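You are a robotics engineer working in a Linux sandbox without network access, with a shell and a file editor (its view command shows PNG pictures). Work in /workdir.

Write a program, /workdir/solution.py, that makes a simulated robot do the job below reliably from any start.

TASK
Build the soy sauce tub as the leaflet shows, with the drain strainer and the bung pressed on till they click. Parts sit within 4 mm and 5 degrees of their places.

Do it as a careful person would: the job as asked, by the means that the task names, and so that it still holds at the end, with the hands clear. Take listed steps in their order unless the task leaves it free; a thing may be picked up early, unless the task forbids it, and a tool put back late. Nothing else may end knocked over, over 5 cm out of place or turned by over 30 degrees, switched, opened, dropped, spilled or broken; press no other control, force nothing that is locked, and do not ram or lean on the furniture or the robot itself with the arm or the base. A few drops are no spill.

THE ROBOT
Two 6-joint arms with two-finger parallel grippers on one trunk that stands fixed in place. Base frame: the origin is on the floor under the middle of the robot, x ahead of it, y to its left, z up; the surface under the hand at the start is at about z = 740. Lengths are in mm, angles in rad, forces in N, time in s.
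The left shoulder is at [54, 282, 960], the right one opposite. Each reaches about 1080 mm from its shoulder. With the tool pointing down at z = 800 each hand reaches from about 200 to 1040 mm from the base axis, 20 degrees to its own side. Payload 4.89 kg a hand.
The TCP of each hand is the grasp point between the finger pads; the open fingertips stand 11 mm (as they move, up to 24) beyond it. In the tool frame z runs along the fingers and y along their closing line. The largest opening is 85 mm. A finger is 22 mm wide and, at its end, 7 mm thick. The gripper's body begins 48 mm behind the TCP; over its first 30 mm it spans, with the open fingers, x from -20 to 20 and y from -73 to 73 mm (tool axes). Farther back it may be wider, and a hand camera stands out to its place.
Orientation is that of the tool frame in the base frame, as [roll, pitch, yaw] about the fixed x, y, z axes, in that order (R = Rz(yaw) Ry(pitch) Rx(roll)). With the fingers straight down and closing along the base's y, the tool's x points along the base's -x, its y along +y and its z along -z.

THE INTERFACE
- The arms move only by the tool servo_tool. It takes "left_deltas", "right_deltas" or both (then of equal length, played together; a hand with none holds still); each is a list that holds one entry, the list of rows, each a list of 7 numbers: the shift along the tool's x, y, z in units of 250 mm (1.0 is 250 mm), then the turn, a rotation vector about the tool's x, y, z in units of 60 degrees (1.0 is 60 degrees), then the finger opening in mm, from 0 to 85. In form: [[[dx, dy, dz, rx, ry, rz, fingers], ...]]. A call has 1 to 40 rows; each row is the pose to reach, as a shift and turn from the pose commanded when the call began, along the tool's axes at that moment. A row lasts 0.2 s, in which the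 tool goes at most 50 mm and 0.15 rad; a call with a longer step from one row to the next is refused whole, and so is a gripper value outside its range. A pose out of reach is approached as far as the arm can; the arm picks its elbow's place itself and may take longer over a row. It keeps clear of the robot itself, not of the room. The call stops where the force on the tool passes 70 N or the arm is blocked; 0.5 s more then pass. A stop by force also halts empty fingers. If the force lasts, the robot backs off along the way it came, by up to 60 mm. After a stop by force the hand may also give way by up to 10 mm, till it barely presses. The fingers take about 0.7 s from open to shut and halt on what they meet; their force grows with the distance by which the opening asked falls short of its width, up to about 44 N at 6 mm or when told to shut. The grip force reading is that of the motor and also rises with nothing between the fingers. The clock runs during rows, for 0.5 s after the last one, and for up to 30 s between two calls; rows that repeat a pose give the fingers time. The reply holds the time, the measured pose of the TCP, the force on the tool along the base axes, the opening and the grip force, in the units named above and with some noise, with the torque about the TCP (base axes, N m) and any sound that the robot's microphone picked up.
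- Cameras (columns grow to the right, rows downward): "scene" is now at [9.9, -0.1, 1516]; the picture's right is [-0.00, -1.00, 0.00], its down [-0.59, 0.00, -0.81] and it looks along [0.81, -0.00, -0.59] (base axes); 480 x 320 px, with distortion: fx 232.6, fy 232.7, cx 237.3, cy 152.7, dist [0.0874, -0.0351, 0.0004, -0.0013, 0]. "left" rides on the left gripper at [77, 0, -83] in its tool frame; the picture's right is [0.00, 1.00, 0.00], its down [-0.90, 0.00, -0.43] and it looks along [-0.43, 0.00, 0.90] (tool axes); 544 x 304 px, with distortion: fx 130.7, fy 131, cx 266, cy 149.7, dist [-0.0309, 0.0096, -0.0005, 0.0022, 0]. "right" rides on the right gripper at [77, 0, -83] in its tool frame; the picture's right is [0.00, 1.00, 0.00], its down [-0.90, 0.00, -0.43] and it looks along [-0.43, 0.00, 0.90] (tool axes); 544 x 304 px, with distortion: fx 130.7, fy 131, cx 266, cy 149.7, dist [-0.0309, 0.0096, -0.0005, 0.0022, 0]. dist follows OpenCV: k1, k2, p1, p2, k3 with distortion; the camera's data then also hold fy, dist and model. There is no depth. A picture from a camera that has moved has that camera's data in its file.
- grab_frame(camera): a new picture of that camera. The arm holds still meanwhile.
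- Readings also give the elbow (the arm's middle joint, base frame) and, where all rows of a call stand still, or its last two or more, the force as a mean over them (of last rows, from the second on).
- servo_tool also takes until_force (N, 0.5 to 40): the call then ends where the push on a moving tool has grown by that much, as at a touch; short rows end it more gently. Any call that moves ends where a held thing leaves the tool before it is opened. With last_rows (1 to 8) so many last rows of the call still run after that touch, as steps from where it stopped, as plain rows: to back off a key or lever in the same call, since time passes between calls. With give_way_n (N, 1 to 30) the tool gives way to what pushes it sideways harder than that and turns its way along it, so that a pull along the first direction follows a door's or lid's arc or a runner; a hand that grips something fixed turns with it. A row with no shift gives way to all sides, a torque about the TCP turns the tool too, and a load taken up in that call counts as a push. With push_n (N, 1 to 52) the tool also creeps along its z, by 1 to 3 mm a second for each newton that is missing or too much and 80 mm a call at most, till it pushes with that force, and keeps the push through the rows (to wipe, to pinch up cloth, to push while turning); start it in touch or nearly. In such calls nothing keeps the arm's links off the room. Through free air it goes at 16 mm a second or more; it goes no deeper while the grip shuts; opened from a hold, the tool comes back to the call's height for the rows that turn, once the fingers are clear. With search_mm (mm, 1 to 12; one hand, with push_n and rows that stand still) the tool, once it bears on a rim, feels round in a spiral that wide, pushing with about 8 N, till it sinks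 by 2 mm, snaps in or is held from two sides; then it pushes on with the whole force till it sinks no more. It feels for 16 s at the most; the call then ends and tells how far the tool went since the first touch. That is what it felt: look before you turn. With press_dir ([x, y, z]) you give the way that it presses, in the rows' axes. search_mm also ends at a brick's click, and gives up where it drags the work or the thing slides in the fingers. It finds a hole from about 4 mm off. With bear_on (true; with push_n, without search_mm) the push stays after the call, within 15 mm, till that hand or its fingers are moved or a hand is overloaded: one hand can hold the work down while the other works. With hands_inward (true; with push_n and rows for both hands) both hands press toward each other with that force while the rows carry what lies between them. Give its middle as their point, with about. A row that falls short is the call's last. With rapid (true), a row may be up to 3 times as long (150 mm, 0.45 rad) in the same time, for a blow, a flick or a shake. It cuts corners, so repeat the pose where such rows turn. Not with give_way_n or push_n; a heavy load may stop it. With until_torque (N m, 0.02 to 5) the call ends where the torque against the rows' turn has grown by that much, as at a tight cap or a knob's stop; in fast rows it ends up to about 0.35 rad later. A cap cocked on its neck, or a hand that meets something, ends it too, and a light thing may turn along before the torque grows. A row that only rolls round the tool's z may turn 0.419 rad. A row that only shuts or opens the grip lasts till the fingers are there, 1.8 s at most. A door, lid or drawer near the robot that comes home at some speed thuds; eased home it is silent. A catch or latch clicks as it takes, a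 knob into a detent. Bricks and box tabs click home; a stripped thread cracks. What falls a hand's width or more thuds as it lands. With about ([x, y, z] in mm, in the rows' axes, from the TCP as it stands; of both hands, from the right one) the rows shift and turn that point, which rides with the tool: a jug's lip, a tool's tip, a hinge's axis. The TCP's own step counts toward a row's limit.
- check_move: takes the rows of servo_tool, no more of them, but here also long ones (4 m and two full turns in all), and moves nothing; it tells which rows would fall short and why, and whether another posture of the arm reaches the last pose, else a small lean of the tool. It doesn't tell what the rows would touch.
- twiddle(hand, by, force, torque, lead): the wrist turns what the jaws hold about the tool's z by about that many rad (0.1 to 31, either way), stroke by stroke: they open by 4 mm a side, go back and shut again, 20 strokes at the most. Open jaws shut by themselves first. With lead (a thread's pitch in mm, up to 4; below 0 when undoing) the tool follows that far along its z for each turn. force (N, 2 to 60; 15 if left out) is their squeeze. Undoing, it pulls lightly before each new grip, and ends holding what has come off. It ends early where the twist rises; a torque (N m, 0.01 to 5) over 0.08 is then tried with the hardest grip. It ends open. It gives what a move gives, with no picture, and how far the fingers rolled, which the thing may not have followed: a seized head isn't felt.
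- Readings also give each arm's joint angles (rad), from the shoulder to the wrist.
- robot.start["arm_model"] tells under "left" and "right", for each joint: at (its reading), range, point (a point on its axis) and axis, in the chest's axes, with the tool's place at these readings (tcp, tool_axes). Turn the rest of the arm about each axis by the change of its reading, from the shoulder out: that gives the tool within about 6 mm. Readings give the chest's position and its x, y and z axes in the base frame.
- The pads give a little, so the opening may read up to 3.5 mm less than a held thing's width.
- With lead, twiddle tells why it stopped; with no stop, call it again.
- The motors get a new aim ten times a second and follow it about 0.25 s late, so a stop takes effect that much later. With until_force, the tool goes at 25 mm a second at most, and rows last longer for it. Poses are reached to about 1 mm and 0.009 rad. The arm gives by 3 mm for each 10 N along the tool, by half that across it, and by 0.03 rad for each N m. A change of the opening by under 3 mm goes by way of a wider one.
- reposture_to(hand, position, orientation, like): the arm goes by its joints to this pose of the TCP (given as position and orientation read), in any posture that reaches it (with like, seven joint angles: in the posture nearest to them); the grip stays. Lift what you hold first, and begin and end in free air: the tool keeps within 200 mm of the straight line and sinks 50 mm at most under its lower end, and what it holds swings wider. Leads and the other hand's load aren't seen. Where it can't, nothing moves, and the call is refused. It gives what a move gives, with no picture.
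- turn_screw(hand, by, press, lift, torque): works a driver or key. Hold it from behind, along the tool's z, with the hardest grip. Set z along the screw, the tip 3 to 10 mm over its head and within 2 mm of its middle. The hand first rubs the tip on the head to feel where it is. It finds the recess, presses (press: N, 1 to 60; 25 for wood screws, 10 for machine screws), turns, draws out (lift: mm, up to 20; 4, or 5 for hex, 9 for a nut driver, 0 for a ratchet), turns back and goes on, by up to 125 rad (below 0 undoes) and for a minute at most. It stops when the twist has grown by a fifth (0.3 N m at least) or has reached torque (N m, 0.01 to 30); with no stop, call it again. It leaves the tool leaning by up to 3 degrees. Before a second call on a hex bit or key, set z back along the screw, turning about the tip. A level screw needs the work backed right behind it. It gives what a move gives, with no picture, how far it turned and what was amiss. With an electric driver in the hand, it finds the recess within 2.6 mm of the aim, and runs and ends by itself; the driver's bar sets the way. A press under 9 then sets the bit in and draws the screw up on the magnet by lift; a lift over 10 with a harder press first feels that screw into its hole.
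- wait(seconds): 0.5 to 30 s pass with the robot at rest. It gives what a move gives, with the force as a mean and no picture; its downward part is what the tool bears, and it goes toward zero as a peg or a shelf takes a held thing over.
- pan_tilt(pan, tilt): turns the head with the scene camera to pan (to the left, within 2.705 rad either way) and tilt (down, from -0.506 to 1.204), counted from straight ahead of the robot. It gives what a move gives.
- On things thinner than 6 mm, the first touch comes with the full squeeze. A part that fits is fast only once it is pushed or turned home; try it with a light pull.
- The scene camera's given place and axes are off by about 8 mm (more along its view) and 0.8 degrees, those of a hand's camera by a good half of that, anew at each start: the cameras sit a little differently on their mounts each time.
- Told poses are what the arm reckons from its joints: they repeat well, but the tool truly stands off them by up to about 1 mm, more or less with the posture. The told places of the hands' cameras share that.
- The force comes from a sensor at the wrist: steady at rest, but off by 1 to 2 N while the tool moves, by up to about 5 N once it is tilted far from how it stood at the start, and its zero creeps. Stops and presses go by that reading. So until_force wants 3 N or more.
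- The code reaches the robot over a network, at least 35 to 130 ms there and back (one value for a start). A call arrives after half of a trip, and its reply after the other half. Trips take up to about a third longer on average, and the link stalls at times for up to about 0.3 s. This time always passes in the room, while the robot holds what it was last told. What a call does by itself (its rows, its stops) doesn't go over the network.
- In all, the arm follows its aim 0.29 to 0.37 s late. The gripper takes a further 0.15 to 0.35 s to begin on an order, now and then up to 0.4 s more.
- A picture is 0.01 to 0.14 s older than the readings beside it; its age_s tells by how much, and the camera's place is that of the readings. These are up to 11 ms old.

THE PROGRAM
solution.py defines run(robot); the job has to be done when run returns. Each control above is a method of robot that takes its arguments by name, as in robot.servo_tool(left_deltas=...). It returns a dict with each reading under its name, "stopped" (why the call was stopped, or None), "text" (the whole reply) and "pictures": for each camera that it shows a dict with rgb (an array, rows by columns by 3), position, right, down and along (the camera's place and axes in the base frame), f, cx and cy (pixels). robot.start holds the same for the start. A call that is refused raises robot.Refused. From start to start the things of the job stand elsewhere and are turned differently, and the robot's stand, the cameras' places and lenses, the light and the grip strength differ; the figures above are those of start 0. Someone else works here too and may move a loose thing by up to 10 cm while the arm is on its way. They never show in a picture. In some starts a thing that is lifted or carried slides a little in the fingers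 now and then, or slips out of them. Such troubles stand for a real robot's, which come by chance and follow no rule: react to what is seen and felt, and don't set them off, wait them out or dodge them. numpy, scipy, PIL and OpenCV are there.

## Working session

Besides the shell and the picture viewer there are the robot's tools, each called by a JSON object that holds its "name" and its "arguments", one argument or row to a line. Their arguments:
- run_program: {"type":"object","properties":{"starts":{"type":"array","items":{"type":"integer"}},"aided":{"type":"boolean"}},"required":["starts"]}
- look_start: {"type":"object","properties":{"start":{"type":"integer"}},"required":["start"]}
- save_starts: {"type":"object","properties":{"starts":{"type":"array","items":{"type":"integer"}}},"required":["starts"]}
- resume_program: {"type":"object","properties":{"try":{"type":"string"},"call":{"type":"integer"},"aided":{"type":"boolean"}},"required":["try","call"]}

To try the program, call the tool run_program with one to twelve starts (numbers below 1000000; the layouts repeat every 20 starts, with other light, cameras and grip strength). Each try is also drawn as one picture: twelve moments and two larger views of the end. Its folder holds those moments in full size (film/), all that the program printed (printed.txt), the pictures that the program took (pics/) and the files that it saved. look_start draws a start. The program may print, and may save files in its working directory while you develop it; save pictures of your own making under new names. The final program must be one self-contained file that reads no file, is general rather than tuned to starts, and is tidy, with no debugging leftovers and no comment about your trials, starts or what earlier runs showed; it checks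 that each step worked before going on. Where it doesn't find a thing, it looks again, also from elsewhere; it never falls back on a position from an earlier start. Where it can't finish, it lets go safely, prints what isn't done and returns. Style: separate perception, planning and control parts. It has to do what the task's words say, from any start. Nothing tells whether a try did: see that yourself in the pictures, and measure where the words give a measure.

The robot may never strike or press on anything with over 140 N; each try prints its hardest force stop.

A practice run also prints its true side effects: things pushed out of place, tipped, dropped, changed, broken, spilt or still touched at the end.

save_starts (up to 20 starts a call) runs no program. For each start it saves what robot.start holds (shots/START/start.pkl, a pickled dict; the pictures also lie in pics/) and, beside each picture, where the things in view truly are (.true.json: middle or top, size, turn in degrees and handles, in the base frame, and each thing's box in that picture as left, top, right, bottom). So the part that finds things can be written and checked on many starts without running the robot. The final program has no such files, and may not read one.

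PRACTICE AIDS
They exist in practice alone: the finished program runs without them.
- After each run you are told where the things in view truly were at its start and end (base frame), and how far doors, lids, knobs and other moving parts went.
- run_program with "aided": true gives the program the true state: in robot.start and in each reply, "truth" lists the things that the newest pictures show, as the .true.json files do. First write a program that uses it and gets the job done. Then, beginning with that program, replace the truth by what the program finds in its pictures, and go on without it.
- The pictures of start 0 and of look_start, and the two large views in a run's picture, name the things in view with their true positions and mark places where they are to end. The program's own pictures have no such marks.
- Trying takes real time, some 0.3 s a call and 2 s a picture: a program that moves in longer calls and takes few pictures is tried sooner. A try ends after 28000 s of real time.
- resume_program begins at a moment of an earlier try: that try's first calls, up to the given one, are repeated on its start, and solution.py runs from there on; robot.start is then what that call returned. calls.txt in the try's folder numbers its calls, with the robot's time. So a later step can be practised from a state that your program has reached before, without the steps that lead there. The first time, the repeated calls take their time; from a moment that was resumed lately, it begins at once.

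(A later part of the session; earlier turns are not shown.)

```bash
cd /workdir && sed -n 1,560p solution.py
```

```text
"""Builds the soy sauce tub of the leaflet with two arms.

The file has five parts: geometry, the shapes of the kit, perception, planning and control, and the job
itself. Lengths are in mm, forces in N and angles in degrees; poses are 4 x 4 matrices.
"""
import collections
import functools
import itertools
import re

import cv2
import numpy as np
from scipy import fft, ndimage
from scipy.optimize import linear_sum_assignment
from scipy.spatial.transform import Rotation


# ======================================================================================================
# Geometry
# ======================================================================================================

def shift(x=0.0, y=0.0, z=0.0):
    pose = np.eye(4)
    pose[:3, 3] = x, y, z
    return pose


def turn(x=0.0, y=0.0, z=0.0):
    """The turn with this rotation vector."""
    pose = np.eye(4)
    pose[:3, :3] = Rotation.from_rotvec([x, y, z], degrees=True).as_matrix()
    return pose


def nudge(six):
    return shift(*six[:3]) @ turn(*six[3:])


def inverse(pose):
    result = np.eye(4)
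    result[:3, :3] = pose[:3, :3].T
    result[:3, 3] = -pose[:3, :3].T @ pose[:3, 3]
    return result


def apply(pose, points):
    return np.asarray(points, float) @ pose[:3, :3].T + pose[:3, 3]


def apply_all(poses, points):
    return points @ poses[:, :3, :3].transpose(0, 2, 1) + poses[:, None, :3, 3]


def rotation_vector(pose):
    return Rotation.from_matrix(pose[:3, :3]).as_rotvec(degrees=True)


def difference(first, second):
    """The six numbers that nudge the first pose onto the second."""
    step = inverse(first) @ second
    return np.r_[step[:3, 3], rotation_vector(step)]


def blend(first, second, share):
    return first @ nudge(share * difference(first, second))


def heading(pose):
    return np.degrees(np.arctan2(pose[1, 0], pose[0, 0]))


def tilt(pose):
    return np.degrees(np.arccos(np.clip(pose[2, 2], -1, 1)))


def wrapped(angle, period=360.0):
    return (angle + period / 2) % period - period / 2


def upright(x, y, z, yaw=0.0):
    return shift(x, y, z) @ turn(z=yaw)


def raised(pose, height):
    return shift(z=height) @ pose


def unit(vectors):
    return vectors / np.maximum(np.linalg.norm(vectors, axis=-1, keepdims=True), 1e-9)


def scattered(points, count):
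    """So many of the points, far from each other."""
    chosen, distances = [], np.linalg.norm(points - points.mean(0), axis=1)
    for _ in range(count):
        chosen.append(points[distances.argmax()])
        distances = np.minimum(distances if len(chosen) > 1 else np.inf, np.linalg.norm(points - chosen[-1], axis=1))
    return np.array(chosen)


def around(point, reach):
    """The square area (x0, x1, y0, y1) round the point."""
    return point[0] - reach, point[0] + reach, point[1] - reach, point[1] + reach


def circle(radius, corners=32):
    angles = np.arange(corners) * 2 * np.pi / corners
    return radius * np.c_[np.cos(angles), np.sin(angles)]


def rectangle(x0, x1, y0, y1):
    return np.array([(x0, y0), (x1, y0), (x1, y1), (x0, y1)], float)


def at_height(polygon, z):
    return np.c_[polygon, np.full(len(polygon), float(z))]


class Block:
    """A convex solid between two counter-clockwise polygons with as many corners each."""

    def __init__(self, polygon, z0, z1, top=None, pose=np.eye(4)):
        self.low = apply(pose, at_height(polygon, z0))
        self.high = apply(pose, at_height(polygon if top is None else top, z1))
        self.sides = unit(np.cross(np.roll(self.low, -1, 0) - self.low, self.high - self.low))
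        self.up = pose[:3, 2]
        self.normals = np.vstack([self.sides, -self.up, self.up])
        self.offsets = np.sum(self.normals * np.vstack([self.low, self.low[0], self.high[0]]), 1)

    def edges(self):
        """Each edge as its two ends and the normals of the two faces that meet in it."""
        for i, side in enumerate(self.sides):
            j = (i + 1) % len(self.sides)
            yield self.low[i], self.low[j], side, -self.up
            yield self.high[i], self.high[j], side, self.up
            yield self.low[j], self.high[j], side, self.sides[j]

    def depth(self, points):
        """How far the points lie inside; negative outside."""
        return np.min(self.offsets - points @ self.normals.T, axis=-1)

    def skin(self, spacing):
        """Points over the whole surface, about that far apart."""
        def patch(a, b, c, d):
            u = np.linspace(0, 1, 2 + int(max(np.linalg.norm(b - a), np.linalg.norm(d - c)) / spacing))
            v = np.linspace(0, 1, 2 + int(max(np.linalg.norm(c - a), np.linalg.norm(d - b)) / spacing))
            near, far = a + np.outer(u, b - a), c + np.outer(u, d - c)
            return (near + v[:, None, None] * (far - near)).reshape(-1, 3)

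        low, high, count = self.low, self.high, len(self.low)
        patches = [patch(low[i - 1], low[i], high[i - 1], high[i]) for i in range(count)]
        patches += [patch(cap[i], cap[i + 1], cap[-1 - i], cap[-2 - i])
                    for cap in (low, high) for i in range((count - 1) // 2)]
        points = np.vstack(patches)
        return points[np.unique(np.round(points / spacing * 1.5), axis=0, return_index=True)[1]]

    def hides(self, points, eye):
        """Which of the points this solid hides from the eye."""
        room = self.offsets - 0.15 - points @ self.normals.T
        rate = (eye - points) @ self.normals.T
        cross = room / np.where(np.abs(rate) < 1e-9, 1e-9, rate)
        enter = np.where(rate <= -1e-9, cross, 0).max(1)
        leave = np.where(rate > -1e-9, cross, 1).min(1)
        return np.maximum(enter, 0) < np.minimum(leave, 1)


def box(x0, x1, y0, y1, z0, z1):
    return Block(rectangle(x0, x1, y0, y1), z0, z1)


def cylinder(radius, z0, z1, top_radius=None, pose=np.eye(4)):
    return Block(circle(radius), z0, z1, circle(top_radius or radius), pose)


def ring(inner, outer, z0, z1, pose=np.eye(4), pieces=32):
    inside, outside = circle(inner, pieces), circle(outer, pieces)
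    return [Block(np.array([inside[i - 1], outside[i - 1], outside[i], inside[i]]), z0, z1, pose=pose)
            for i in range(pieces)]


class Shape:
    """A rigid thing as points along its edges: those of its blocks, and outlines that lie on its faces.

    An outline is (polygon, pose, contrast), counter-clockwise in the x-y plane of its pose and seen from
    +z. Its contrast is 1 where it is darker inside, -1 where it is brighter inside and 0 where unknown.
    """

    def __init__(self, blocks=(), outlines=(), hidden=(), spacing=2.0):
        self.blocks, self.shown = list(blocks) + list(hidden), len(blocks)
        rows = []

        def add(start, end, first, second, smooth, contrast):
            length = np.linalg.norm(end - start)
            count = max(1, int(round(length / spacing)))
            margin = 1.2 / length if length > 6 and count > 1 else 0.5 / count
            for share in np.linspace(margin, 1 - margin, count):
                rows.append(np.r_[start + share * (end - start), (end - start) / length, first, second,
                                  smooth, contrast])

        for block in blocks:
            for start, end, first, second in block.edges():
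                add(start, end, first, second, first @ second > 0.88, 0)
        for polygon, pose, contrast in outlines:
            corners = apply(pose, at_height(polygon, 0))
            for start, end in zip(corners, np.roll(corners, -1, 0)):
                add(start, end, pose[:3, 2], pose[:3, 2], False, contrast)
        rows = np.array(rows)
        points, first, second = rows[:, :3], rows[:, 6:9], rows[:, 9:12]
        joined = np.zeros(len(rows), bool)
        for block in self.blocks:
            joined |= block.depth(points + 0.3 * first - 0.1 * second) > 0.02
            joined |= block.depth(points + 0.3 * second - 0.1 * first) > 0.02
        rows = rows[~joined]
        self.points, self.tangents, self.first, self.second = np.split(rows[:, :12], 4, axis=1)
        self.smooth, self.contrast = rows[:, 12] > 0, rows[:, 13]
        self.radius = np.linalg.norm(self.points, axis=1).max()
        self.bounds = box(*np.c_[self.points.min(0) - 0.5, self.points.max(0) + 0.5].ravel())

    def visible(self, eye):
        """Which edge points show from this place in the shape's own frame."""
        sight = unit(eye - self.points)
        first, second = np.sum(sight * self.first, 1), np.sum(sight * self.second, 1)
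        seen = np.where(self.smooth, first * second < 0, np.maximum(first, second) > 0.05)
        for block in self.blocks:
            seen[seen] = ~block.hides(self.points[seen], eye)
        return seen


# ======================================================================================================
# The hand and the kit
# ======================================================================================================

CAMERA, PADS = np.array([77.0, 0.0, -83.0, 1.0]), shift(z=14)


def finger_length(gap):
    """How far the fingertips stand beyond the TCP at this opening."""
    return np.interp(gap, [0, 10, 20, 30, 40, 50, 60, 70, 85], [24, 24, 23.5, 22.6, 21.4, 19.9, 17.9, 15.5, 11])


def gripper_blocks(gap, spare=0.0):
    """The gripper in the tool's frame, with its fingers oversize by `spare`."""
    half, tip = gap / 2, finger_length(gap)
    blocks = [box(-21, 21, -64 - gap / 8, 64 + gap / 8, -140, -46)]
    for pose in (turn(), turn(z=180)):
        pad = rectangle(-11 - spare, 11 + spare, half - spare / 3, half + 8 + 2 * spare)
        blocks.append(Block(pad, -48, tip + spare, pose=pose))
        blocks.append(Block(rectangle(-21, 21, max(half - 25, 0), half + 45), -48, tip - 36,
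                            rectangle(-15, 15, half + 1, half + 22), pose))
    return blocks


@functools.cache
def hand_skin(gap, coarseness=1):
    """Points on the gripper, its camera and the wrist, in the tool's frame."""
    body, *fingers = gripper_blocks(gap)
    bulk = [body, box(38, 105, -18, 18, -115, -73), Block(circle(42, 12), -250, -74)]
    return np.vstack([block.skin(spacing * coarseness)
                      for blocks, spacing in ((fingers[::2], 3.5), (fingers[1::2], 7), (bulk, 11)) for block in blocks])


def droop(middle, angle, swivel=0.0):
    """In the tool's frame: the turn about the pads of a hoop, with its middle there, that hangs from its wall."""
    return PADS @ turn(np.sign(middle[1]) * angle, swivel) @ inverse(PADS)


class Grip:
    """Ways to hold a part across one width: the tool's poses in the part's frame, and how ill each holds.
    Fingers that hold the part stop at the gap `least` or before."""

    def __init__(self, width, tools, costs, room, least=None):
        self.width, self.tools, self.costs = width, np.array(tools), np.array(costs, float)
        self.opening, self.release = round(width + room), round(width + 7)
        self.least = least or max(width - 3.5, width / 2)


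def from_above(width, low, middle=(0, 0), headings=range(0, 360, 15), room=14, max_lean=50):
    """Grips on an upright part: the fingers close round `middle` along one of the headings, and their tips go
    no lower than `low`. The hand may lean about the closing line."""
    tools, costs = [], []
    for lean, heading_ in itertools.product(range(-max_lean, max_lean + 1, 5), headings):
        back = finger_length(width) - (9 - 11 * abs(np.sin(np.radians(lean)))) / np.cos(np.radians(lean))
        tools.append(upright(*middle, low + 9, heading_ - 90) @ turn(y=180 + lean) @ shift(z=-back))
        costs.append(max(65 - np.linalg.norm((tools[-1] @ CAMERA)[:2] - middle), 0) / 3)
    return Grip(width, tools, costs, room)


def from_all_round(skin, width, line, headings=(0,)):
    """Grips from every side on a part with that skin: the fingers close along the y axis of the pose `line`,
    which may be turned by the headings about the part's z. The more of the pads bears, the better they hold."""
    tools, costs, tip = [], [], finger_length(width)
    for flip, angle, depth in itertools.product((0, 180), range(0, 360, 10), (9, 6, 3, 0, -3, -6, -9)):
        tool = line @ turn(z=flip) @ turn(y=angle) @ shift(z=depth - tip)
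        x, y, z = apply(inverse(tool), skin).T
        between = y[(np.abs(x) < 11) & (z < tip) & (z > tip - 30) & (np.abs(y) < width / 2 + 12)]
        bearing = min(np.sum(between > width / 2 - 2), np.sum(between < 2 - width / 2))
        if bearing >= 5 and np.abs(between).max() < width / 2 + 1.5:
            tools += [turn(z=heading_) @ tool for heading_ in headings]
            costs += [20 + 150 / np.sqrt(bearing)] * len(headings)
    return Grip(width, tools, costs, 16)


def rough_grips(kind, pose):
    """Grips from above on a part at that pose, which needn't be square to its faces: it may turn as the fingers
    close. The places where the two pads bear have to lie about opposite each other."""
    skin, found = apply(pose, kind.fine_skin), {}
    ways = [turn(z=yaw) @ turn(y=180 + lean) @ turn(x=cant)
            for yaw in HALF_ROUND for lean in range(-45, 46, 15) for cant in (-15, 0, 15)]
    for spot, way in itertools.product(apply(pose, scattered(kind.core, 16)), ways):
        local = (skin - spot) @ way[:3, :3]
        local = local[np.all(np.abs(local) < (11, 40, 35), 1)]
        for depth in (1, 6):
            between = local[local[:, 2] < depth]
            if len(between) < 20:
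                continue
            low, high = between[:, 1].min(), between[:, 1].max()
            first, second = between[between[:, 1] < low + 1.2][:, ::2], between[between[:, 1] > high - 1.2][:, ::2]
            apart = np.maximum(first.min(0) - second.max(0), second.min(0) - first.max(0))
            slant = np.linalg.norm(np.maximum(0, apart))
            width = 4 * int((high - low) / 4 + 0.9)
            if slant < 0.4 * width and width < 60 and all(np.any((np.abs(pad[:, 0]) < 8) & (pad[:, 1] < depth - 4))
                                                          for pad in (first, second)):
                tool = inverse(pose) @ shift(*spot) @ way @ shift(0, (low + high) / 2, depth - finger_length(width))
                cost = (50 + 60 * slant / width + 200 / np.sqrt(min(len(first), len(second)))
                        + np.linalg.norm(spot - apply(pose, kind.middle)) / 5)
                found.setdefault(width, []).extend([(tool, cost), (tool @ turn(z=180), cost)])
    return [Grip(width, *zip(*options), 10, min(4, width / 3)) for width, options in found.items()]


class Kind:
    """A sort of thing. The origin of a part is on the face that it rests on when built in.

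    symmetry is the least turn about z that leaves it the same, 0 for a round part; height is that of its
    origin above the tray, as it is laid out. grips are those for the upright part. For a fallen one, lines
    are the arguments of further grips, and rests the turns in which it may be laid down to be gripped anew.
    """

    def __init__(self, name, shape, colour, symmetry, height=0.0, grips=(), lines=(), rests=(turn(),), flips=()):
        self.name, self.shape, self.colour, self.symmetry = name, shape, colour, symmetry
        self.laid_out, self.grips, self.lines = shift(z=height), list(grips), lines
        self.skin = np.vstack([block.skin(5) for block in shape.blocks])
        self.middle = (self.skin.min(0) + self.skin.max(0)) / 2
        self.core = np.vstack([0.5 * (corners + corners.mean(0)) for block in shape.blocks[:shape.shown]
                               for corners in [np.vstack([block.low, block.high])]])
        self.flips = [shift(*self.middle) @ flip @ shift(*-self.middle) for flip in (turn(), *flips)]
        self.rests = [self.resting(rest) for rest in rests]

    def fine_skin(self):
        return np.vstack([block.skin(2) for block in self.shape.blocks])

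    def all_grips(self):
        return self.grips + [from_all_round(self.fine_skin, *line) for line in self.lines]

    def resting(self, pose):
        """The pose, shifted so that the part's middle is over the origin and its lowest point at height 0."""
        centred = shift(*-apply(pose, self.middle)) @ pose
        return raised(centred, -apply(centred, self.skin)[:, 2].min())

    def is_alike(self, pose, other, distance=4.0, angle=5.0):
        """Whether two poses of the part are that near each other, as far as its symmetry lets one tell."""
        step = inverse(other) @ pose
        spin = abs(wrapped(heading(step), self.symmetry)) if self.symmetry else 0
        return np.linalg.norm(apply(step, self.middle) - self.middle) < distance and max(tilt(step), spin) < angle


class Thing:
    """One thing: where it was last seen, the kind of thing that carries it and the step that built it in."""

    def __init__(self, kind, pose, on=None):
        self.kind, self.pose, self.on, self.step = kind, pose, on, None

    @property
    def middle(self):
        return apply(self.pose, self.kind.middle)

    @property
    def stands(self):
        return tilt(self.pose) < 3

    @property
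    def racked(self):
        return self.kind is STAVE and self.on is STAVE_TRAY and self.stands


TABLE, TRAY = 740.0, 750.0
BOARD_TOP, DRUM_TOP, STAVE_STEP, STAVE_TOP = 14.0, 72.0, 82.0, 110.0
SLOT_RADIUS, DISH_PLACE, DRUM_RADIUS, SPIGOT_HEIGHT = 64.0, -124.7, 83.0, 44.0
GROOVES, GROOVE_TOP = (30.0, 125.0), 24.0
ALL_ROUND, HALF_ROUND = range(0, 360, 15), range(0, 180, 15)
ALONG_X, ALONG_Z = turn(z=90), turn(x=90)

# Colours as the mean and the spread of tint, coolness and lightness, counted from those of the drum's top.
TEAL = (-0.316, 0.22, 0.41), (0.035, 0.05, 0.25)
PINE = (-0.142, 0.01, 0.5), (0.025, 0.05, 0.3)
YELLOW_WOOD = (-0.088, -0.135, 0.02), (0.028, 0.07, 0.36)
ORANGE_WOOD = (-0.046, -0.075, 0.0), (0.034, 0.08, 0.42)
RED_WOOD = (0.0, 0.04, -0.15), (0.028, 0.1, 0.42)
DARK_WOOD = (0.005, 0.11, -0.52), (0.05, 0.14, 0.4)
STEEL = (-0.145, 0.2, 0.35), (0.025, 0.11, 0.32)
CHINA = (-0.132, 0.245, 0.55), (0.02, 0.06, 0.3)
COPPER = (0.01, -0.38, -0.2), (0.045, 0.2, 0.34)


def slot_pose(angle):
    """Where a stave stands in the tub; angle 0 is opposite the spigot."""
    return turn(z=angle) @ shift(SLOT_RADIUS, 0, DRUM_TOP)


def rack_places(tray):
    """Where the staves are laid out in the grooves of their tray."""
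    return [tray @ shift(x, y, GROOVE_TOP) for x in GROOVES for y in range(-120, 121, 48)]


def stave_section(radius):
    """A stave's cross-section where its outer face has this radius in the tub."""
    angles = np.linspace(-1, 1, 5) * (np.radians(15) - 0.5 / radius)
    return np.vstack([(-5.5, -15.1), radius * np.c_[np.cos(angles), np.sin(angles)] - (SLOT_RADIUS, 0), (-5.5, 15.1)])


def hoop(name, radius, height, low):
    """A hoop is held by its wall."""
    grips = [from_above(3, low, radius * point, (angle, angle + 180), 10, 20)
             for angle, point in zip(ALL_ROUND, circle(1, len(ALL_ROUND)))]
    return Kind(name, Shape(ring(radius - 1, radius + 1, 0, height), spacing=4), COPPER, 0, 0, grips,
                [(3, shift(0, radius, height / 2), ALL_ROUND)])


TABLE_TOP = box(570, 1330, -670, 550, 700, TABLE)
LEAFLET_SPACE = Block(rectangle(975, 1250, -285, 240), TABLE, 1010, rectangle(1131, 1250, -285, 240))
MORTISES = [(rectangle(-5.5, 5.5, -10.5, 10.5), slot_pose(angle), 1) for angle in range(0, 360, 30)]
SPIGOT_HOLE = (rectangle(-7, 7, -7, 7), shift(-DRUM_RADIUS, 0, SPIGOT_HEIGHT) @ turn(y=-90), 1)
MORTISE_RING = Shape(outlines=MORTISES, spacing=2.5)
TUB_FRONT = Shape([box(-161, -60, -89, 89, 0, BOARD_TOP)], [SPIGOT_HOLE],
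                  [box(-100, 89, -89.5, 89.5, 0, BOARD_TOP + 0.5), cylinder(DRUM_RADIUS, BOARD_TOP, DRUM_TOP)],
                  spacing=3)

TUB = Kind("tub bottom", Shape([box(-161, 89, -89, 89, 0, BOARD_TOP), cylinder(DRUM_RADIUS, BOARD_TOP, DRUM_TOP),
                                cylinder(8, DRUM_TOP, 81)] + ring(22.6, 25.4, BOARD_TOP, 20, shift(DISH_PLACE), 16),
                               MORTISES + [SPIGOT_HOLE], spacing=3), RED_WOOD, 360)
BOARD = Shape([box(-165, 165, -145, 145, 0, 10)], spacing=7)
STAVE_TRAY = Kind("stave tray", Shape(BOARD.blocks
                                      + [box(x + side - 4, x + side + 4, -145, 145, 10, GROOVE_TOP)
                                         for x in GROOVES for side in (-9.75, 9.75)], spacing=7), PINE, 360)
HOOP_TRAY = Kind("hoop tray", Shape([box(-164, 164, -144, 144, 0, 10), box(-25, 25, -73, -65, 10, 18),
                                     box(-25, 25, -103, -95, 10, 18)] + ring(7, 12, 10, 28, shift(-100, -85), 12),
                                    spacing=5), PINE, 360)
TRAYS = STAVE_TRAY, HOOP_TRAY

STAVE = Kind("stave", Shape([Block(stave_section(74), 0, STAVE_STEP), Block(stave_section(69.3), STAVE_STEP, STAVE_TOP),
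                             box(-5, 5, -10, 10, -14, 0)]),
             YELLOW_WOOD, 360, 14, [from_above(11, STAVE_STEP + 3, headings=(0, 180), room=13)],
             [(11, shift(z=97) @ ALONG_X), (34.6, shift(0, 0, 97))]
             + [line for z in (25, 65) for line in ((15.7, shift(2.15, 0, z) @ ALONG_X), (36.8, shift(3, 0, z)))],
             (turn(y=-90), turn(y=90)), (turn(x=180), turn(y=180), turn(z=180)))
STRAINER = Kind("drain strainer", Shape([cylinder(18, 0, 22), cylinder(18, 22, 27.5, 14.5)],
                                        [(circle(8.5, 16), turn(x=180), 0)]),
                STEEL, 0, 0, [from_above(36, 4)],
                [(36, shift(z=12), HALF_ROUND), (27.5, shift(z=13.75) @ ALONG_Z)], (turn(), turn(y=90)),
                (turn(x=180), turn(x=90), turn(y=90)))
DISH = Kind("drip dish", Shape([cylinder(19, 0, 14, 24)], [(circle(21.5), shift(z=14), 0)]),
            CHINA, 0, 0, [from_above(48, 6.5)], [(48, shift(z=10), HALF_ROUND)], (turn(), turn(y=60)), (turn(x=180),))
SPIGOT = Kind("spigot", Shape([box(-48, 0, -11, 11, -10, 10), box(0, 30, -6.5, 6.5, -6.5, 6.5)],
                              [(circle(5.5, 16), shift(-20, 0, 10), 1)]),
              DARK_WOOD, 360, 18.2, [from_above(22, -7, (-28, 0), (90, 270))],
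              [line for x in (-34, -16) for line in ((22, shift(x)), (20, shift(x) @ ALONG_Z))],
              (turn(), turn(y=-90), turn(x=90), turn(x=-90), turn(x=180)), (turn(x=90), turn(x=180), turn(x=-90)))
KEY = Kind("spigot key", Shape([box(-5, 5, -16, 16, 0, 18), cylinder(4.8, -18, 0)]),
           DARK_WOOD, 180, 18, [from_above(10, 3, headings=(0, 180))],
           [(32, shift(z=9)), (10, shift(z=9) @ ALONG_X)], (turn(y=90), turn(x=90)))
BROAD_HOOP = hoop("broad hoop", 77, 26, 9)
NARROW_HOOP = hoop("narrow hoop", 72.5, 16, 6)
HOOPS = BROAD_HOOP, NARROW_HOOP
LID = Kind("lid", Shape([cylinder(55, -6, 0), cylinder(70, 0, 8), box(36, 48, -45, 45, 8, 26),
                         box(-48, -36, -45, 45, 8, 26)], [(circle(9, 16), shift(z=8), 0)], spacing=3),
           ORANGE_WOOD, 180, 6, [from_above(12, 11, (x, 0), (0, 180)) for x in (-42, 42)],
           [(12, shift(42, y, 18) @ ALONG_X, (0, 180)) for y in (-28, 0, 28)])
BUNG = Kind("bung", Shape([cylinder(8, -12, 0), cylinder(14, 0, 15.5), cylinder(14, 15.5, 18.5, 8)]),
            DARK_WOOD, 0, 12, [from_above(28, 4)],
            [(28, shift(z=8), HALF_ROUND), (30.5, shift(z=3.25) @ ALONG_Z)], (turn(), turn(y=90)), (turn(x=180),))
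PARTS = {LID: 1, BROAD_HOOP: 1, NARROW_HOOP: 1, DISH: 1, BUNG: 1, SPIGOT: 1, STRAINER: 1, KEY: 1, STAVE: 12}


# ======================================================================================================
# Perception
# ======================================================================================================

def log_colour(rgb):
    """Tint, coolness and lightness; the first two change little with the shading."""
    return np.log(rgb + 0.02) @ np.float32([[1, 0, 0], [-1.5, -1.25, 1], [0.5, 1, 0]])


class Camera:
    """What is learnt about a hand's camera: how far it sits off its told place, and how it shows the drum."""

    def __init__(self):
        self.mount_error = np.zeros(6)
        self.drum_colour, self.colour_doubt = np.array([0.14, -0.2, -0.9]), np.array([0.05, 0.1, 0.2])


class View:
    """One picture of a hand's camera, with where the camera and the tool were."""

    def __init__(self, picture, tool, gap, camera):
        self.rgb = np.asarray(picture["rgb"], np.float32) / 255
        self.light = self.rgb ** 2.2
        self.told = shift(*picture["position"])
        axes = np.array([picture["right"], picture["down"], picture["along"]], float).T
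        self.told[:3, :3] = Rotation.from_matrix(axes).as_matrix()
        self.focal = np.array([picture["f"], picture.get("fy", picture["f"])])
        self.middle = np.array([picture["cx"], picture["cy"]]) - 0.5
        self.distortion = np.asarray(picture.get("dist", np.zeros(5)), float)
        self.tool, self.gripper = tool, gripper_blocks(gap, 1.5)
        self.camera = camera

    @property
    def pose(self):
        return self.told @ nudge(self.camera.mount_error)

    def pixels(self, points):
        """Where points given in the camera's frame fall in the picture."""
        depth = np.maximum(points[..., 2], 1e-3)
        x, y = np.clip(points[..., 0] / depth, -3, 3), np.clip(points[..., 1] / depth, -3, 3)
        k1, k2, p1, p2, k3 = self.distortion
        r2 = x * x + y * y
        radial = 1 + r2 * (k1 + r2 * (k2 + r2 * k3))
        bent = np.stack([x * radial + 2 * p1 * x * y + p2 * (r2 + 2 * x * x),
                         y * radial + p1 * (r2 + 2 * y * y) + 2 * p2 * x * y], -1)
        return bent * self.focal + self.middle

    def project(self, points):
        return self.pixels(apply(inverse(self.pose), points))

    def shows(self, points, border=4):
        """Which points of the base frame are in the picture and not behind the gripper."""
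        pixels = self.project(points)
        seen = np.all((pixels > border) & (pixels < np.array(self.rgb.shape[1::-1]) - 1 - border), -1)
        to_tool = inverse(self.tool)
        local, eye = apply(to_tool, points), apply(to_tool, self.pose[:3, 3])
        for block in self.gripper:
            seen[seen] = ~block.hides(local[seen], eye)
        return seen

    def colour(self, points):
        pixels = self.project(np.asarray(points, float)).astype(np.float32).reshape(1, -1, 2)
        return cv2.remap(self.rgb, pixels, None, cv2.INTER_LINEAR)[0]

    def likeness(self, rgb, colour):
        """From 0 to 1: how well these samples of the picture go with the colour."""
        off = log_colour(rgb) - np.float32(self.camera.drum_colour + colour[0])
        return 1 / (1 + (off ** 2 @ np.float32(np.hypot(colour[1], self.camera.colour_doubt) ** -2) / 6) ** 2)


def unscreened(points, eye, screens, seen):
    """Takes from the points marked as seen those that lie behind one of the screens: (shape, pose)."""
    for shape, pose in screens:
        back = inverse(pose)
        local, local_eye = apply(back, points), apply(back, eye)
        behind = seen & shape.bounds.hides(local, local_eye)
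```

```bash
cd /workdir && sed -n 560,1130p solution.py
```

```text
        behind = seen & shape.bounds.hides(local, local_eye)
        if behind.any():
            seen[behind] = ~np.any([block.hides(local[behind], local_eye) for block in shape.blocks], 0)
    return seen


class Edges:
    """The edges of one picture that lie near those of a shape, searched across them."""

    STEP = 0.25

    def __init__(self, view, shape, pose, reach, screens=()):
        """pose is the shape's pose in the base frame, reach the search distance in pixels; screens are
        (shape, pose) of other things that may stand in the way."""
        camera = view.pose
        world = apply(pose, shape.points)
        seen = shape.visible(apply(inverse(pose), camera[:3, 3]))
        seen[seen] = view.shows(world[seen])
        seen = unscreened(world, camera[:3, 3], screens, seen)
        self.view, self.index, self.points = view, np.flatnonzero(seen), shape.points[seen]
        self.found, self.across = np.zeros((0, 2)), np.zeros((0, 2))
        self.weight, self.strength = np.zeros(0), np.zeros(0)
        if seen.any():
            self._search(shape, inverse(camera) @ pose, reach)

    def _search(self, shape, in_camera, reach):
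        view = self.view
        pixels = view.pixels(apply(in_camera, self.points))
        along = view.pixels(apply(in_camera, self.points + shape.tangents[self.index])) - pixels
        scale = np.linalg.norm(along, axis=1)
        along = unit(along)
        self.across = np.c_[-along[:, 1], along[:, 0]]
        offsets = np.arange(-reach - 1, reach + 1.01, self.STEP)
        profile = 0
        for side in (-0.7, 0, 0.7):
            grid = (pixels + side * along)[:, None] + offsets[None, :, None] * self.across[:, None]
            profile = profile + cv2.remap(view.light, grid.astype(np.float32), None, cv2.INTER_CUBIC) / 3
        slope, offsets = profile[:, 6:] - profile[:, :-6], offsets[3:-3]
        slope = slope / (np.maximum(profile.mean(1, keepdims=True), 0) + 0.004) ** 0.55
        strength = np.linalg.norm(slope, axis=2)
        strength[shape.contrast[self.index, None] * slope.sum(2) < 0] = 0
        inner = strength[:, 1:-1]
        peaks = (inner >= strength[:, :-2]) & (inner > strength[:, 2:])
        merit = np.sqrt(inner) * peaks * np.exp(-0.5 * (offsets[1:-1] / (0.8 * reach)) ** 2)
        rows, best = np.arange(len(pixels)), merit.argmax(1) + 1
        before, peak, after = (strength[rows, best + k] for k in (-1, 0, 1))
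        fine = np.clip(0.5 * (before - after) / np.minimum(before - 2 * peak + after, -1e-9), -1, 1)
        self.found = pixels + (offsets[best] + self.STEP * fine)[:, None] * self.across
        self.strength = peak * (merit.max(1) > 0)
        self.weight = np.clip((self.strength - 0.03) / 0.15, 0, 1) * np.minimum(1, 2 * scale)

    def misses(self, in_camera):
        """How far, in pixels, the shape's edges lie from those found, with the shape at this pose."""
        return np.sum((self.view.pixels(apply(in_camera, self.points)) - self.found) * self.across, 1)


def solve(residuals, start, spread, weights, softness):
    """Robust Gauss-Newton on pixel misses, with a Gaussian prior of that spread round zero."""
    values = np.array(start, float)
    for _ in range(4):
        misses = residuals(values)
        slopes = np.array([(residuals(values + 0.01 * step) - misses) / 0.01 for step in np.eye(len(values))])
        trust = weights / (1 + (misses / softness) ** 2) ** 2 / 0.6 ** 2
        normal = (slopes * trust) @ slopes.T + np.diag(spread ** -2.0)
        values -= np.linalg.solve(normal, (slopes * trust) @ misses + values / spread ** 2)
    return values


class Fit:
    """The result of laying a shape onto pictures: of `count` edge points in view, they bear out the share `support`."""

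    def __init__(self, pose, support, count=0):
        self.pose, self.support, self.count = pose, support, count


def best_of(fits):
    return max(fits, key=lambda fit: fit.support, default=Fit(None, 0.0))


def fit_shape(shape, views, pose, spread, reaches=(3, 2, 1.5), screens=(), about=None):
    """Refines the shape's pose. spread is how far it may be off in the six directions of its own frame, or
    of the frame `about`; reaches are the search distances in pixels, one for each round.

    Neighbouring edge points share their errors, so those of one picture count as 80 at most.
    """
    about, spread = pose if about is None else about, np.asarray(spread, float)
    free, within = spread > 0, inverse(about) @ pose
    to_camera = [inverse(view.pose) for view in views]

    def placed(values):
        six = np.zeros(6)
        six[free] = values
        return about @ nudge(six) @ within

    def residuals(values):
        now = placed(values)
        return np.concatenate([edge.misses(frame @ now) for edge, frame in zip(edges, to_camera)])

    values = np.zeros(free.sum())
    for reach in reaches:
        edges = [Edges(view, shape, placed(values), reach, screens) for view in views]
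        if sum(len(edge.weight) for edge in edges) < 12:
            return Fit(pose, 0.0)
        weights = np.concatenate([edge.weight / max(1, edge.weight.sum() / 80) for edge in edges])
        values = solve(residuals, values, spread[free], weights, 0.6 * reach)
    strong = np.concatenate([edge.strength for edge in edges]) > 0.05
    return Fit(placed(values), np.mean(strong & (np.abs(residuals(values)) < 0.7)), len(strong))


def chart(views, corner, size, cell, z, colour):
    """The views laid on the level plane at height z; what truly lies at that height adds up over the views.

    Gives the edges, as complex numbers with twice the edge's direction as their angle, and the likeness to
    the colour.
    """
    coarse = np.array(size) // 4
    x, y = (corner[k] + cell * (4 * np.arange(coarse[k]) + 1.5) for k in (0, 1))
    grid = np.stack([*np.meshgrid(x, y, indexing="ij"), np.full(coarse, z)], -1)
    edges, weights = np.zeros(size, np.complex64), np.full(size, 0.02, np.float32)
    likeness = weights * np.float32(np.log(0.1))
    for view in views:
        sight = view.pose[:3, 3] - grid
        distance = np.linalg.norm(sight, axis=-1)
        detail = view.focal[0] * sight[..., 2] / distance ** 2
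        seen = view.shows(grid.reshape(-1, 3)).reshape(coarse) & (sight[..., 2] > 40)
        weight = cv2.erode((seen * np.minimum(detail, 0.4) ** 2).astype(np.float32), None)
        pixels, weight, detail = (cv2.resize(layer.astype(np.float32), size[::-1])
                                  for layer in (view.project(grid), weight, detail))
        flat = cv2.GaussianBlur(cv2.remap(view.rgb, pixels, None, cv2.INTER_LINEAR), None, 0.7)
        slope = (cv2.Sobel(flat, -1, 0, 1) + 1j * cv2.Sobel(flat, -1, 1, 0)) / 8
        faint = 0.035 * np.clip(detail * cell, 0.3, 1.5)
        edges += weight * np.sum(slope ** 2, -1) / (np.sum(np.abs(slope) ** 2, -1) + faint ** 2)
        likeness += weight * np.log(0.1 + view.likeness(flat, colour))
        weights += weight
    return ndimage.gaussian_filter(edges / weights, 0.8), np.exp(likeness / weights) - 0.1


def propose(shape, colour, rest, symmetry, views, area, count):
    """Likely poses of a shape that lies as `rest` says, turned about z and shifted within the area
    (x0, x1, y0, y1), as (score, pose), best first. Only its level edges that show from above count."""
    points = apply(rest, shape.points)
    tangents, outward = (vectors @ rest[:3, :3].T for vectors in (shape.tangents, shape.first + shape.second))
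    level = shape.visible(apply(inverse(rest), [0, 0, 1e5])) & (np.abs(tangents[:, 2]) < 0.4)
    heights = points[level, 2]
    points, tangents, outward = (rows[level, 0] + 1j * rows[level, 1] for rows in (points, tangents, outward))
    outward = (np.abs(outward) > 0.3) * np.exp(1j * np.angle(outward))
    radius = np.abs(points).max() + 5
    cell = float(np.clip(radius / 45, 1.5, 3.0))
    corner = np.array(area[::2]) - radius
    size = tuple(4 * fft.next_fast_len(int((area[k + 1] - area[k] + 2 * radius) / cell / 4) + 1) for k in (0, 2))

    def spectrum(places, values):
        cells, pattern = np.round(places / cell), np.zeros(size, np.complex64)
        np.add.at(pattern, (cells.real.astype(int), cells.imag.astype(int)), values)
        return np.conj(fft.fft2(pattern))

    layers = np.round((heights.max() - heights) / 9)
    layers = [layers == layer for layer in np.unique(layers) if np.mean(layers == layer) > 0.08]
    charts = [[fft.fft2(image) for image in chart(views, corner, size, cell, heights[layer].mean(), colour)]
              for layer in layers]
    best, best_yaw = np.full(size, -np.inf), np.zeros(size)
    for yaw in np.linspace(0, symmetry, 1 + int(np.radians(symmetry) * radius / (2.5 * cell)), endpoint=False):
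        spin, total = np.exp(1j * np.radians(yaw)), 0
        for layer, (edges, likeness) in zip(layers, charts):
            rim, out = points[layer] * spin, outward[layer] * spin
            total = total + edges * spectrum(rim, -(tangents[layer] * spin) ** 2)
            total = total + likeness * spectrum(np.r_[rim - 2 * out, rim + 4 * out], np.r_[abs(out), -0.6 * abs(out)])
        score = fft.ifft2(total).real / np.sum(layers)
        best_yaw[score > best] = yaw
        best = np.maximum(best, score)
    places = corner + cell * np.argwhere(best == ndimage.maximum_filter(best, 9))
    places = places[np.all((places >= area[::2]) & (places <= area[1::2]), 1)]
    cells = tuple(np.round((places - corner) / cell).astype(int).T)
    return [(best[cells][k], upright(*places[k], 0, best_yaw[cells][k]) @ rest)
            for k in np.argsort(-best[cells])[:count]]


def calibrate(views, tub):
    """Finds how a camera truly sits on its mount, from views of the bare tub bottom from several sides.

    Writes that and the drum's colour into the views' camera, and returns the fit of the tub.
    """
    camera = views[0].camera
    spread = np.array([5, 5, 8, 0.6, 0.6, 0.6, 12, 12, 0.6, 4])

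    def placed(values):
        return tub @ upright(*values[6:])

    def residuals(values):
        return np.concatenate([edge.misses(inverse(edge.view.told @ nudge(values[:6])) @ placed(values))
                               for edge in edges])

    def fit_alone(view):
        fits = []
        for offset in sorted(itertools.product(range(-18, 19, 9), range(-18, 19, 9), (0, -12, 12)), key=np.linalg.norm):
            start = shift(*view.pose[:3, :3] @ offset) @ tub
            fits.append(fit_shape(TUB.shape, [view], start, (8, 8, 8, 0.7, 0.7, 2), (7, 4, 2.5, 1.5)))
            if fits[-1].support > 0.75:
                break
        return best_of(fits).pose

    values, poses = np.r_[camera.mount_error, np.zeros(4)], [fit_alone(view) for view in views]
    for softness in (2.0, 0.8, 0.5):
        edges = [Edges(view, MORTISE_RING, pose, 2) for view, pose in zip(views, poses)]
        weights = np.concatenate([edge.weight for edge in edges])
        for factor in (3, 1):
            values = solve(residuals, values, spread, weights, factor * softness)
        camera.mount_error, poses = values[:6], [placed(values)] * len(views)
    spots = apply(placed(values), at_height(np.vstack([circle(25), circle(45)]), DRUM_TOP))
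    camera.drum_colour = np.median(log_colour(np.vstack([view.colour(spots)[view.shows(spots)] for view in views])), 0)
    camera.colour_doubt = np.zeros(3)
    return Fit(placed(values), np.mean(np.abs(residuals(values)) < 0.7))


def face_front(views, tub):
    """The tub's pose turned on by whole slots, till the long end of its board is where the pictures show it."""
    poses = [tub @ turn(z=angle) for angle in range(0, 360, 30)]
    fits = [fit_shape(TUB_FRONT, views, pose, (0.5, 0.5, 0, 0, 0, 0.3), (2, 1.5)) for pose in poses]
    supports = [fit.support * fit.count / (fit.count + 20) for fit in fits]
    return Fit(upright(*tub[:2, 3], TABLE, heading(poses[np.argmax(supports)])), max(supports))


def nearest_views(views, point, count, showing_only=True, within=np.inf):
    def distance(view):
        return np.linalg.norm(view.pose[:3, 3] - point)

    near = sorted((view for view in views if distance(view) < within), key=distance)
    return [view for view in near if not showing_only or view.shows(point[None])[0]][:count]


def colour_match(kind, pose, views, screens=()):
    """How well the pictures show the part's colour where its body would be."""
    points, matches = apply(pose, kind.core), []
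    for view in views:
        seen = unscreened(points, view.pose[:3, 3], screens, view.shows(points))
        matches += list(view.likeness(view.colour(points), kind.colour)[seen])
    return np.mean(matches) if matches else 0.0


def clash(kind, pose, shape, other_pose):
    """Whether the part would share room with the other shape."""
    if np.linalg.norm(pose[:3, 3] - other_pose[:3, 3]) > kind.shape.radius + shape.radius:
        return False
    step = inverse(other_pose) @ pose
    for body, points in ((shape, apply(step, kind.core)), (kind.shape, apply(inverse(step), shape.points[::4]))):
        if np.mean(np.max([block.depth(points) for block in body.blocks], 0) > -1) > 0.2:
            return True
    return False


def examine(kind, pose, views, screens, spread=(3, 3, 0.3, 0, 0, 4), trust=0.0):
    """Fits the part to the pictures near that pose; spread is about its middle, along level axes that share its
    heading. Of the support, no more than the share `trust` counts where the colour is wrong."""
    about = upright(*apply(pose, kind.middle), heading(pose))
    fit = fit_shape(kind.shape, views, pose, spread, screens=screens, about=about)
    fit.support *= min(1.0, trust + colour_match(kind, fit.pose, views, screens) / 0.6)
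    return fit


def examine_held(kind, pose, view, screens, doubt, missed):
    """Fits a part that should be at that pose in the fingers, but may have slid, swivelled or drooped there.
    doubt is 1 for a part that stood upright when it was gripped, more for others. A stave is sought only close
    by till it has missed its seat, since its long edges fit those of the others just as well."""
    pads, hangs, in_hand = view.tool @ PADS, kind in HOOPS, inverse(view.tool) @ pose
    spread = np.array([doubt, 0.3, 0.7 * doubt, 3 if hangs else 0.4, 0.6 * doubt, 0.5])
    best = fit_shape(kind.shape, [view], pose, spread, screens=screens, about=pads)
    if hangs:
        guesses = itertools.product([0], [0], (3, 6, 10, 14, 19, 25), (0, -5, 5))
    elif kind is STAVE:
        guesses = itertools.product((0, -5, 5), [0], [0], (0, -4, 4, -9, 9, -15, 15)) if missed else ()
    else:
        guesses = itertools.product([0], (0, 4, -4, 8, 13), [0], (0, -4, 4, -9, 9)) if best.support < 0.65 else ()
    bar = best.support + (0.03 if hangs else 0.12)
    for aside, sag, angle, swivel in guesses:
        slid = raised(view.tool @ droop(in_hand[:3, 3], angle, swivel) @ in_hand @ shift(y=aside), -sag)
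        fit = fit_shape(kind.shape, [view], slid, (2.5, 0.6, 2.5, 3 if hangs else 1, 3, 1), screens=screens, about=pads)
< truncated lines 277-312 >
...2, -1) / (np.sum(np.abs(slope) ** 2, -1) + 0.06 ** 2)
        self.edges = ndimage.gaussian_filter(edges, 0.8)

    def _draw(self, block, pose):
        """Puts the block into the depths; gives the pixels where it is in front."""
        step, front = self.to_camera @ pose, np.zeros(self.depths.shape, bool)
        corners = apply(step, np.vstack([block.low, block.high]))
        pixels = (corners / np.maximum(corners[:, 2:], 1e-3)) @ self.lens.T
        low, high = np.clip([pixels.min(0), pixels.max(0) + 1], 0, self.size).astype(int)
        window = np.s_[low[1]:high[1], low[0]:high[0]]
        normals = block.normals @ step[:3, :3].T
        rates = np.tensordot(np.float32(normals), self.rays[window], (1, 2)) + np.float32(1e-9)
        cross = np.float32(block.offsets + normals @ step[:3, 3])[:, None, None] / rates
        enter, leave = np.where(rates < 0, cross, 0).max(0), np.where(rates > 0, cross, 3000).min(0)
        front[window] = (enter < leave) & (enter < self.depths[window])
        self.depths[window] = np.where(front[window], enter, self.depths[window])
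        return front

    def locate(self, points):
        """For points in the camera's frame: their pixels, as complex numbers and as an index, and which show."""
        depth = np.maximum(points[..., 2], 1)
        x, y = (points[..., k] / depth * self.lens[k, k] + self.lens[k, 2] for k in (0, 1))
        column, row = np.clip(x, 0, self.size[0] - 1), np.clip(y, 0, self.size[1] - 1)
        index = row.astype(np.int32) * int(self.size[0]) + column.astype(np.int32)
        return x + 1j * y, index, (column == x) & (row == y) & (depth > 20) & (depth < self.depths.take(index) + 3)

    def colour_odds(self, poses, points):
        """The odds at the points of a body in each of the poses, 0 where they don't show, and which show."""
        _, index, seen = self.locate(apply_all(np.float32(self.to_camera @ poses), np.float32(points)))
        return self.odds.take(index) * seen, seen

    def edge_match(self, poses, shape, chosen):
        """For each of the poses: how well the chosen edge points of the shape lie on edges, and how many show."""
        steps, points = np.float32(self.to_camera @ poses), np.float32(shape.points[chosen])
        pixels, index, seen = self.locate(apply_all(steps, points))
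        along = self.locate(apply_all(steps, points + np.float32(shape.tangents[chosen])))[0] - pixels
        eyes = -np.einsum("nij,ni->nj", steps[:, :3, :3], steps[:, :3, 3])
        seen &= np.any([eyes @ normals.T > np.sum(normals * points, 1)
                        for normals in (shape.first[chosen], shape.second[chosen])], 0)
        match = (self.edges.take(index) * np.conj(along) ** 2).real / (np.abs(along) ** 2 + 1e-3)
        return np.sum(match * seen, 1), np.sum(seen, 1)


class Hunt:
    """The search for a part that may lie in any way."""

    def __init__(self, kind, views, bench):
        self.kind, self.views, self.room, self.solids = kind, views, bench.room(), bench.solids()
        self.clues = [Clues(view, kind.colour, bench.things) for view in views]
        self.random = np.random.default_rng(len(views))
        self.body, self.skin = scattered(kind.core, 20), scattered(kind.skin, 60)
        self.edge_points = self.random.permutation(np.flatnonzero(~kind.shape.smooth))[:90]

    def odds(self, poses, points):
        odds, seen = np.sum([clue.colour_odds(poses, points) for clue in self.clues], 0)
        return (odds - 0.3) / (seen + 1)

    def gaps(self, poses):
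        """How high the part would float in these poses."""
        return self.room.spare(apply_all(poses, self.skin), -2).min(1)

    def scores(self, poses):
        match, seen = np.sum([clue.edge_match(poses, self.kind.shape, self.edge_points) for clue in self.clues], 0)
        gaps = self.gaps(poses)
        return (self.odds(poses, self.body).mean(1) + 2 * match / (seen + 30)
                - np.clip(np.maximum(gaps - 5, -3 - gaps) / 40, 0, 1))

    def settled(self, poses, share):
        some = self.random.random(len(poses)) < share
        poses[some, 2, 3] -= self.gaps(poses[some])
        return poses

    def draw(self, area, count):
        """Random poses, most of them about level, in which the part covers a spot that has its colour."""
        random = self.random
        spots = np.mgrid[area[0]:area[1]:4, area[2]:area[3]:4, :1].reshape(3, -1).T.astype(float)
        spots[:, 2] = -self.room.spare(spots, -2)
        spots = np.vstack([spots + (0, 0, height) for height in (5, 14, 28, 50, 80)
                           if height < self.kind.shape.radius + 15])
        weights = np.exp(5 * self.odds(np.eye(4)[None], spots)[0])
        turns = (Rotation.from_rotvec(random.normal(0, (1, 1, 0), (count, 3)) * random.choice((0, 0.25, 1), (count, 1)))
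                 * Rotation.from_rotvec(random.normal(0, (0, 0, 10), (count, 3)))
                 * Rotation.create_group("O")[random.integers(24, size=count)])
        poses = np.tile(np.eye(4), (count, 1, 1))
        poses[:, :3, :3] = turns.as_matrix()
        poses[:, :3, 3] = (random.choice(spots, count, p=weights / weights.sum())
                           - turns.apply(random.choice(self.body, count)))
        return self.settled(poses, 0.8)

    def climb(self, poses):
        """Lets ever fewer of the poses try ever smaller random steps; gives the last ones, best first."""
        scores, middle = self.scores(poses), self.kind.middle
        radius = np.linalg.norm(self.skin - middle, axis=1).max()
        for keep, step in zip((2000, 1200, 700, 400, 250, 150, 100, 80, 60), (8, 8, 6, 5, 4, 3, 2, 1.5, 1)):
            order = np.argsort(-scores)[:keep]
            poses, scores = poses[order], scores[order]
            for _ in range(max(4, 3000 // keep)):
                sizes = step * self.random.normal(0, 1, (keep, 6)) * (self.random.random((keep, 6)) < 0.5)
                moved = poses.copy()
                moved[:, :3, :3] = Rotation.from_rotvec(sizes[:, 3:] / radius).as_matrix() @ poses[:, :3, :3]
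                moved[:, :3, 3] += sizes[:, :3] + (poses - moved)[:, :3, :3] @ middle
                tried = self.scores(self.settled(moved, 0.4))
                poses[tried > scores], scores = moved[tried > scores], np.maximum(scores, tried)
        return poses[np.argsort(-scores)]

    def best(self, area):
        """The best fit within the area, of the likeliest poses and of those that look much like them."""
        kind, poses, guesses = self.kind, self.draw(area, 40000), []
        for pose in self.climb(poses[np.argsort(-self.odds(poses, self.body).mean(1))[:4000]]):
            if len(guesses) < 3 * len(kind.flips) and not any(kind.is_alike(pose, guess, 6, 20) for guess in guesses):
                guesses += [pose @ flip for flip in kind.flips]
        fits = [fit_shape(kind.shape, nearest_views(self.views, middle, 4), pose, (3, 3, 3, 6, 6, 6), (3, 2, 1.5, 1.5),
                          self.solids, shift(*middle)) for pose in guesses for middle in [apply(pose, kind.middle)]]
        scores = self.scores(np.array([fit.pose for fit in fits]))
        merits = scores / 2 + [fit.support for fit in fits]
        best = np.argmax(merits)
        return Fit(fits[best].pose, fits[best].support * np.clip(scores[best] / 0.7, 0, 1))


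class Bench:
    """What is known of the things on the table."""

    AREA = (580, 990, -640, 520)
    SURE = 0.5

    def __init__(self):
        self.things, self.missed = [], []

    def the(self, kind):
        return next((thing for thing in self.things if thing.kind is kind), None)

    def loose(self, kind):
        return [thing for thing in self.things if thing.kind is kind and thing.step is None]

    def missing(self):
        return [kind for kind, count in PARTS.items() if sum(thing.kind is kind for thing in self.things) < count]

    def solids(self, without=None):
        return [(thing.kind.shape, thing.pose) for thing in self.things if thing is not without]

    def room(self, without=None):
        return Room(self.solids(without))

    def wary_room(self):
        """The room with space for a stray part on and beside all that is known."""
        room = Room(self.solids(), TRAY + 50)
        room.heights = cv2.dilate(room.heights, np.ones((81, 81), np.uint8)) + 60
        return room

    def put(self, kind, pose):
        """Notes the tub or a tray at that pose, with all that it carries."""
        fixture = self.the(kind)
        if fixture is None:
            self.things.append(Thing(kind, pose))
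            return
        for thing in self.things:
            if thing.on is kind:
                thing.pose = pose @ inverse(fixture.pose) @ thing.pose
        fixture.pose = pose

    def check(self, kind, views):
        """Refines the pose of the tub or a tray as these pictures' arm reckons it; tells whether they show it."""
        fixture = self.the(kind)
        level = upright(*fixture.pose[:2, 3], TABLE, heading(fixture.pose))
        for spread, reaches in (((2, 2, 1, 0.2, 0.2, 0.8), (3, 2, 1.5)), ((8, 8, 1, 0.2, 0.2, 3), (8, 5, 3, 1.5))):
            fit = fit_shape(kind.shape, views, level, spread, reaches, self.solids(fixture))
            if fit.support >= self.SURE:
                self.put(kind, fit.pose)
                return True
        return False

    def find_tub(self, views):
        """The best fit of the tub bottom, with room for the errors of a camera that isn't calibrated."""
        fits = [fit_shape(TUB.shape, nearest_views(views, pose[:3, 3], 1), pose, (20, 20, 20, 2, 2, 8), (6, 3, 1.5))
                for _, pose in propose(TUB.shape, TUB.colour, shift(z=TABLE), 360, views, self.AREA, 3)]
        best = best_of(fits)
        return Fit(face_front(nearest_views(views, best.pose[:3, 3], 1), best.pose).pose, best.support)

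    def find_tray(self, kind, views):
        """The best fit of a tray that faces the robot. The stave tray's edges are taken to be hidden by a full rack."""
        fits, others = [], self.solids()
        for _, found in propose(BOARD, PINE, shift(z=TABLE), 180, views, self.AREA, 5):
            pose = upright(*found[:3, 3], wrapped(heading(found), 180))
            if all(np.linalg.norm(thing.middle - pose[:3, 3]) > 250 for thing in self.things if thing.kind in TRAYS):
                staves = [(STAVE.shape, place) for place in rack_places(pose) if kind is STAVE_TRAY]
                fits.append(fit_shape(kind.shape, nearest_views(views, pose[:3, 3] + (0, 0, 300), 4, False), pose,
                                      (5, 5, 1, 0, 0, 2), (4, 2.5, 1.5), others + staves))
        return best_of(fits)

    def follow(self, kind, views):
        """Finds the tub or a tray anew, where the pictures show clearly that it has been moved."""
        fixture, fits = self.the(kind), []
        near = nearest_views(views, fixture.middle, 4, within=380)
        if not near:
            return
        shape, symmetry, yaw = (TUB.shape, 360, heading(fixture.pose)) if kind is TUB else (BOARD, 180, 0)
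        found = propose(shape, kind.colour, shift(z=TABLE), symmetry, near, around(fixture.pose[:2, 3], 120), 4)
        for pose, doubt in [(fixture.pose, 0.1), (fixture.pose, 4)] + [(pose, 4) for _, pose in found]:
            pose = upright(*pose[:2, 3], TABLE, yaw + wrapped(heading(pose) - yaw, 180))
            load = [(thing.kind.shape, pose @ inverse(fixture.pose) @ thing.pose if thing.on is kind else thing.pose)
                    for thing in self.things if thing is not fixture]
            fits.append(fit_shape(kind.shape, near, pose, doubt * np.array([1, 1, 0.1, 0, 0, 0.5]), (4, 2.5, 1.5), load))
        fits[0].support += 0.1
        fits[1].support += 0.04
        if best_of(fits).support > 0.6:
            self.put(kind, best_of(fits).pose)

    def review(self, views):
        """Forgets the loose parts that the pictures don't bear out, and gives them back."""
        gone = []
        for thing in [thing for kind in PARTS for thing in self.loose(kind)]:
            fit = self.refit(thing, nearest_views(views, thing.middle, 3, within=330))
            if fit.count > 40 and (fit.support < 0.4 or not thing.kind.is_alike(thing.pose, fit.pose, 5, 6)):
                gone.append(thing)
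        self.things = [thing for thing in self.things if thing not in gone]
        return gone

    def refit(self, thing, views):
        """Fits a loose part near where it was last seen."""
        askew = not thing.stands
        return examine(thing.kind, thing.pose, views, self.solids(thing),
                       (2, 2, 0.3, askew, askew, 0 if thing.racked else 2), 0.45)

    def sits(self, thing, views, tolerance=4, bar=0.45):
        """Whether the pictures show a part on the place where it has been put, with a support above the bar.
        For one that another part goes into, notes where in its play it sits."""
        play = {SPIGOT: (2, 0.5, 0.5, 1, 1, 1), KEY: (1, 1, 1, 1, 1, 4), LID: (2, 2, 1, 1, 1, 4),
                BUNG: (2, 2, 1, 1, 1, 0)}
        fit = fit_shape(thing.kind.shape, views, thing.pose, play.get(thing.kind, np.ones(6)), (3, 3, 2, 1.5),
                        self.solids(thing))
        if fit.support < bar or not thing.kind.is_alike(thing.pose, fit.pose, tolerance, tolerance):
            return False
        if thing.kind in (SPIGOT, LID):
            thing.pose = thing.pose @ shift(*difference(thing.pose, fit.pose)[:2])
        return True

    def stock_rack(self, views):
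        """Adds the staves that the pictures show at the evenly spaced places in the grooves."""
        staves = [Thing(STAVE, pose, STAVE_TRAY) for pose in rack_places(self.the(STAVE_TRAY).pose)
                  if not any(clash(STAVE, pose, STAVE.shape, stave.pose) for stave in self.loose(STAVE))]
        self.things += staves
        for stave in staves:
            fit = examine(STAVE, stave.pose, nearest_views(views, stave.middle, 4), self.solids(stave),
                          (0.5, 2, 0.5, 0, 0, 0))
            if fit.support < 0.4:
                self.things.remove(stave)
            elif abs(difference(stave.pose, fit.pose)[1]) > 3:
                stave.pose = fit.pose

    def find(self, kind, views):
        """The best fit of a part that stands as it is laid out, on a tray or the table, and isn't known yet."""
        solids, room, merits = self.solids(), self.room(), {Fit(None, 0.0): 0.0}
        for rest in (raised(kind.laid_out, TRAY), raised(kind.laid_out, TABLE)):
            for score, pose in propose(kind.shape, kind.colour, rest, kind.symmetry, views, self.AREA, 6):
                near = nearest_views(views, apply(pose, kind.middle), 6)
                if (colour_match(kind, pose, near, solids) > 0.3
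                        and not any(clash(kind, raised(pose, 2), *solid) for solid in solids)):
                    fit = examine(kind, pose, near[:3], solids)
                    if room.bears(apply(fit.pose, kind.skin)):
                        merits[fit] = fit.support + score / 4
```

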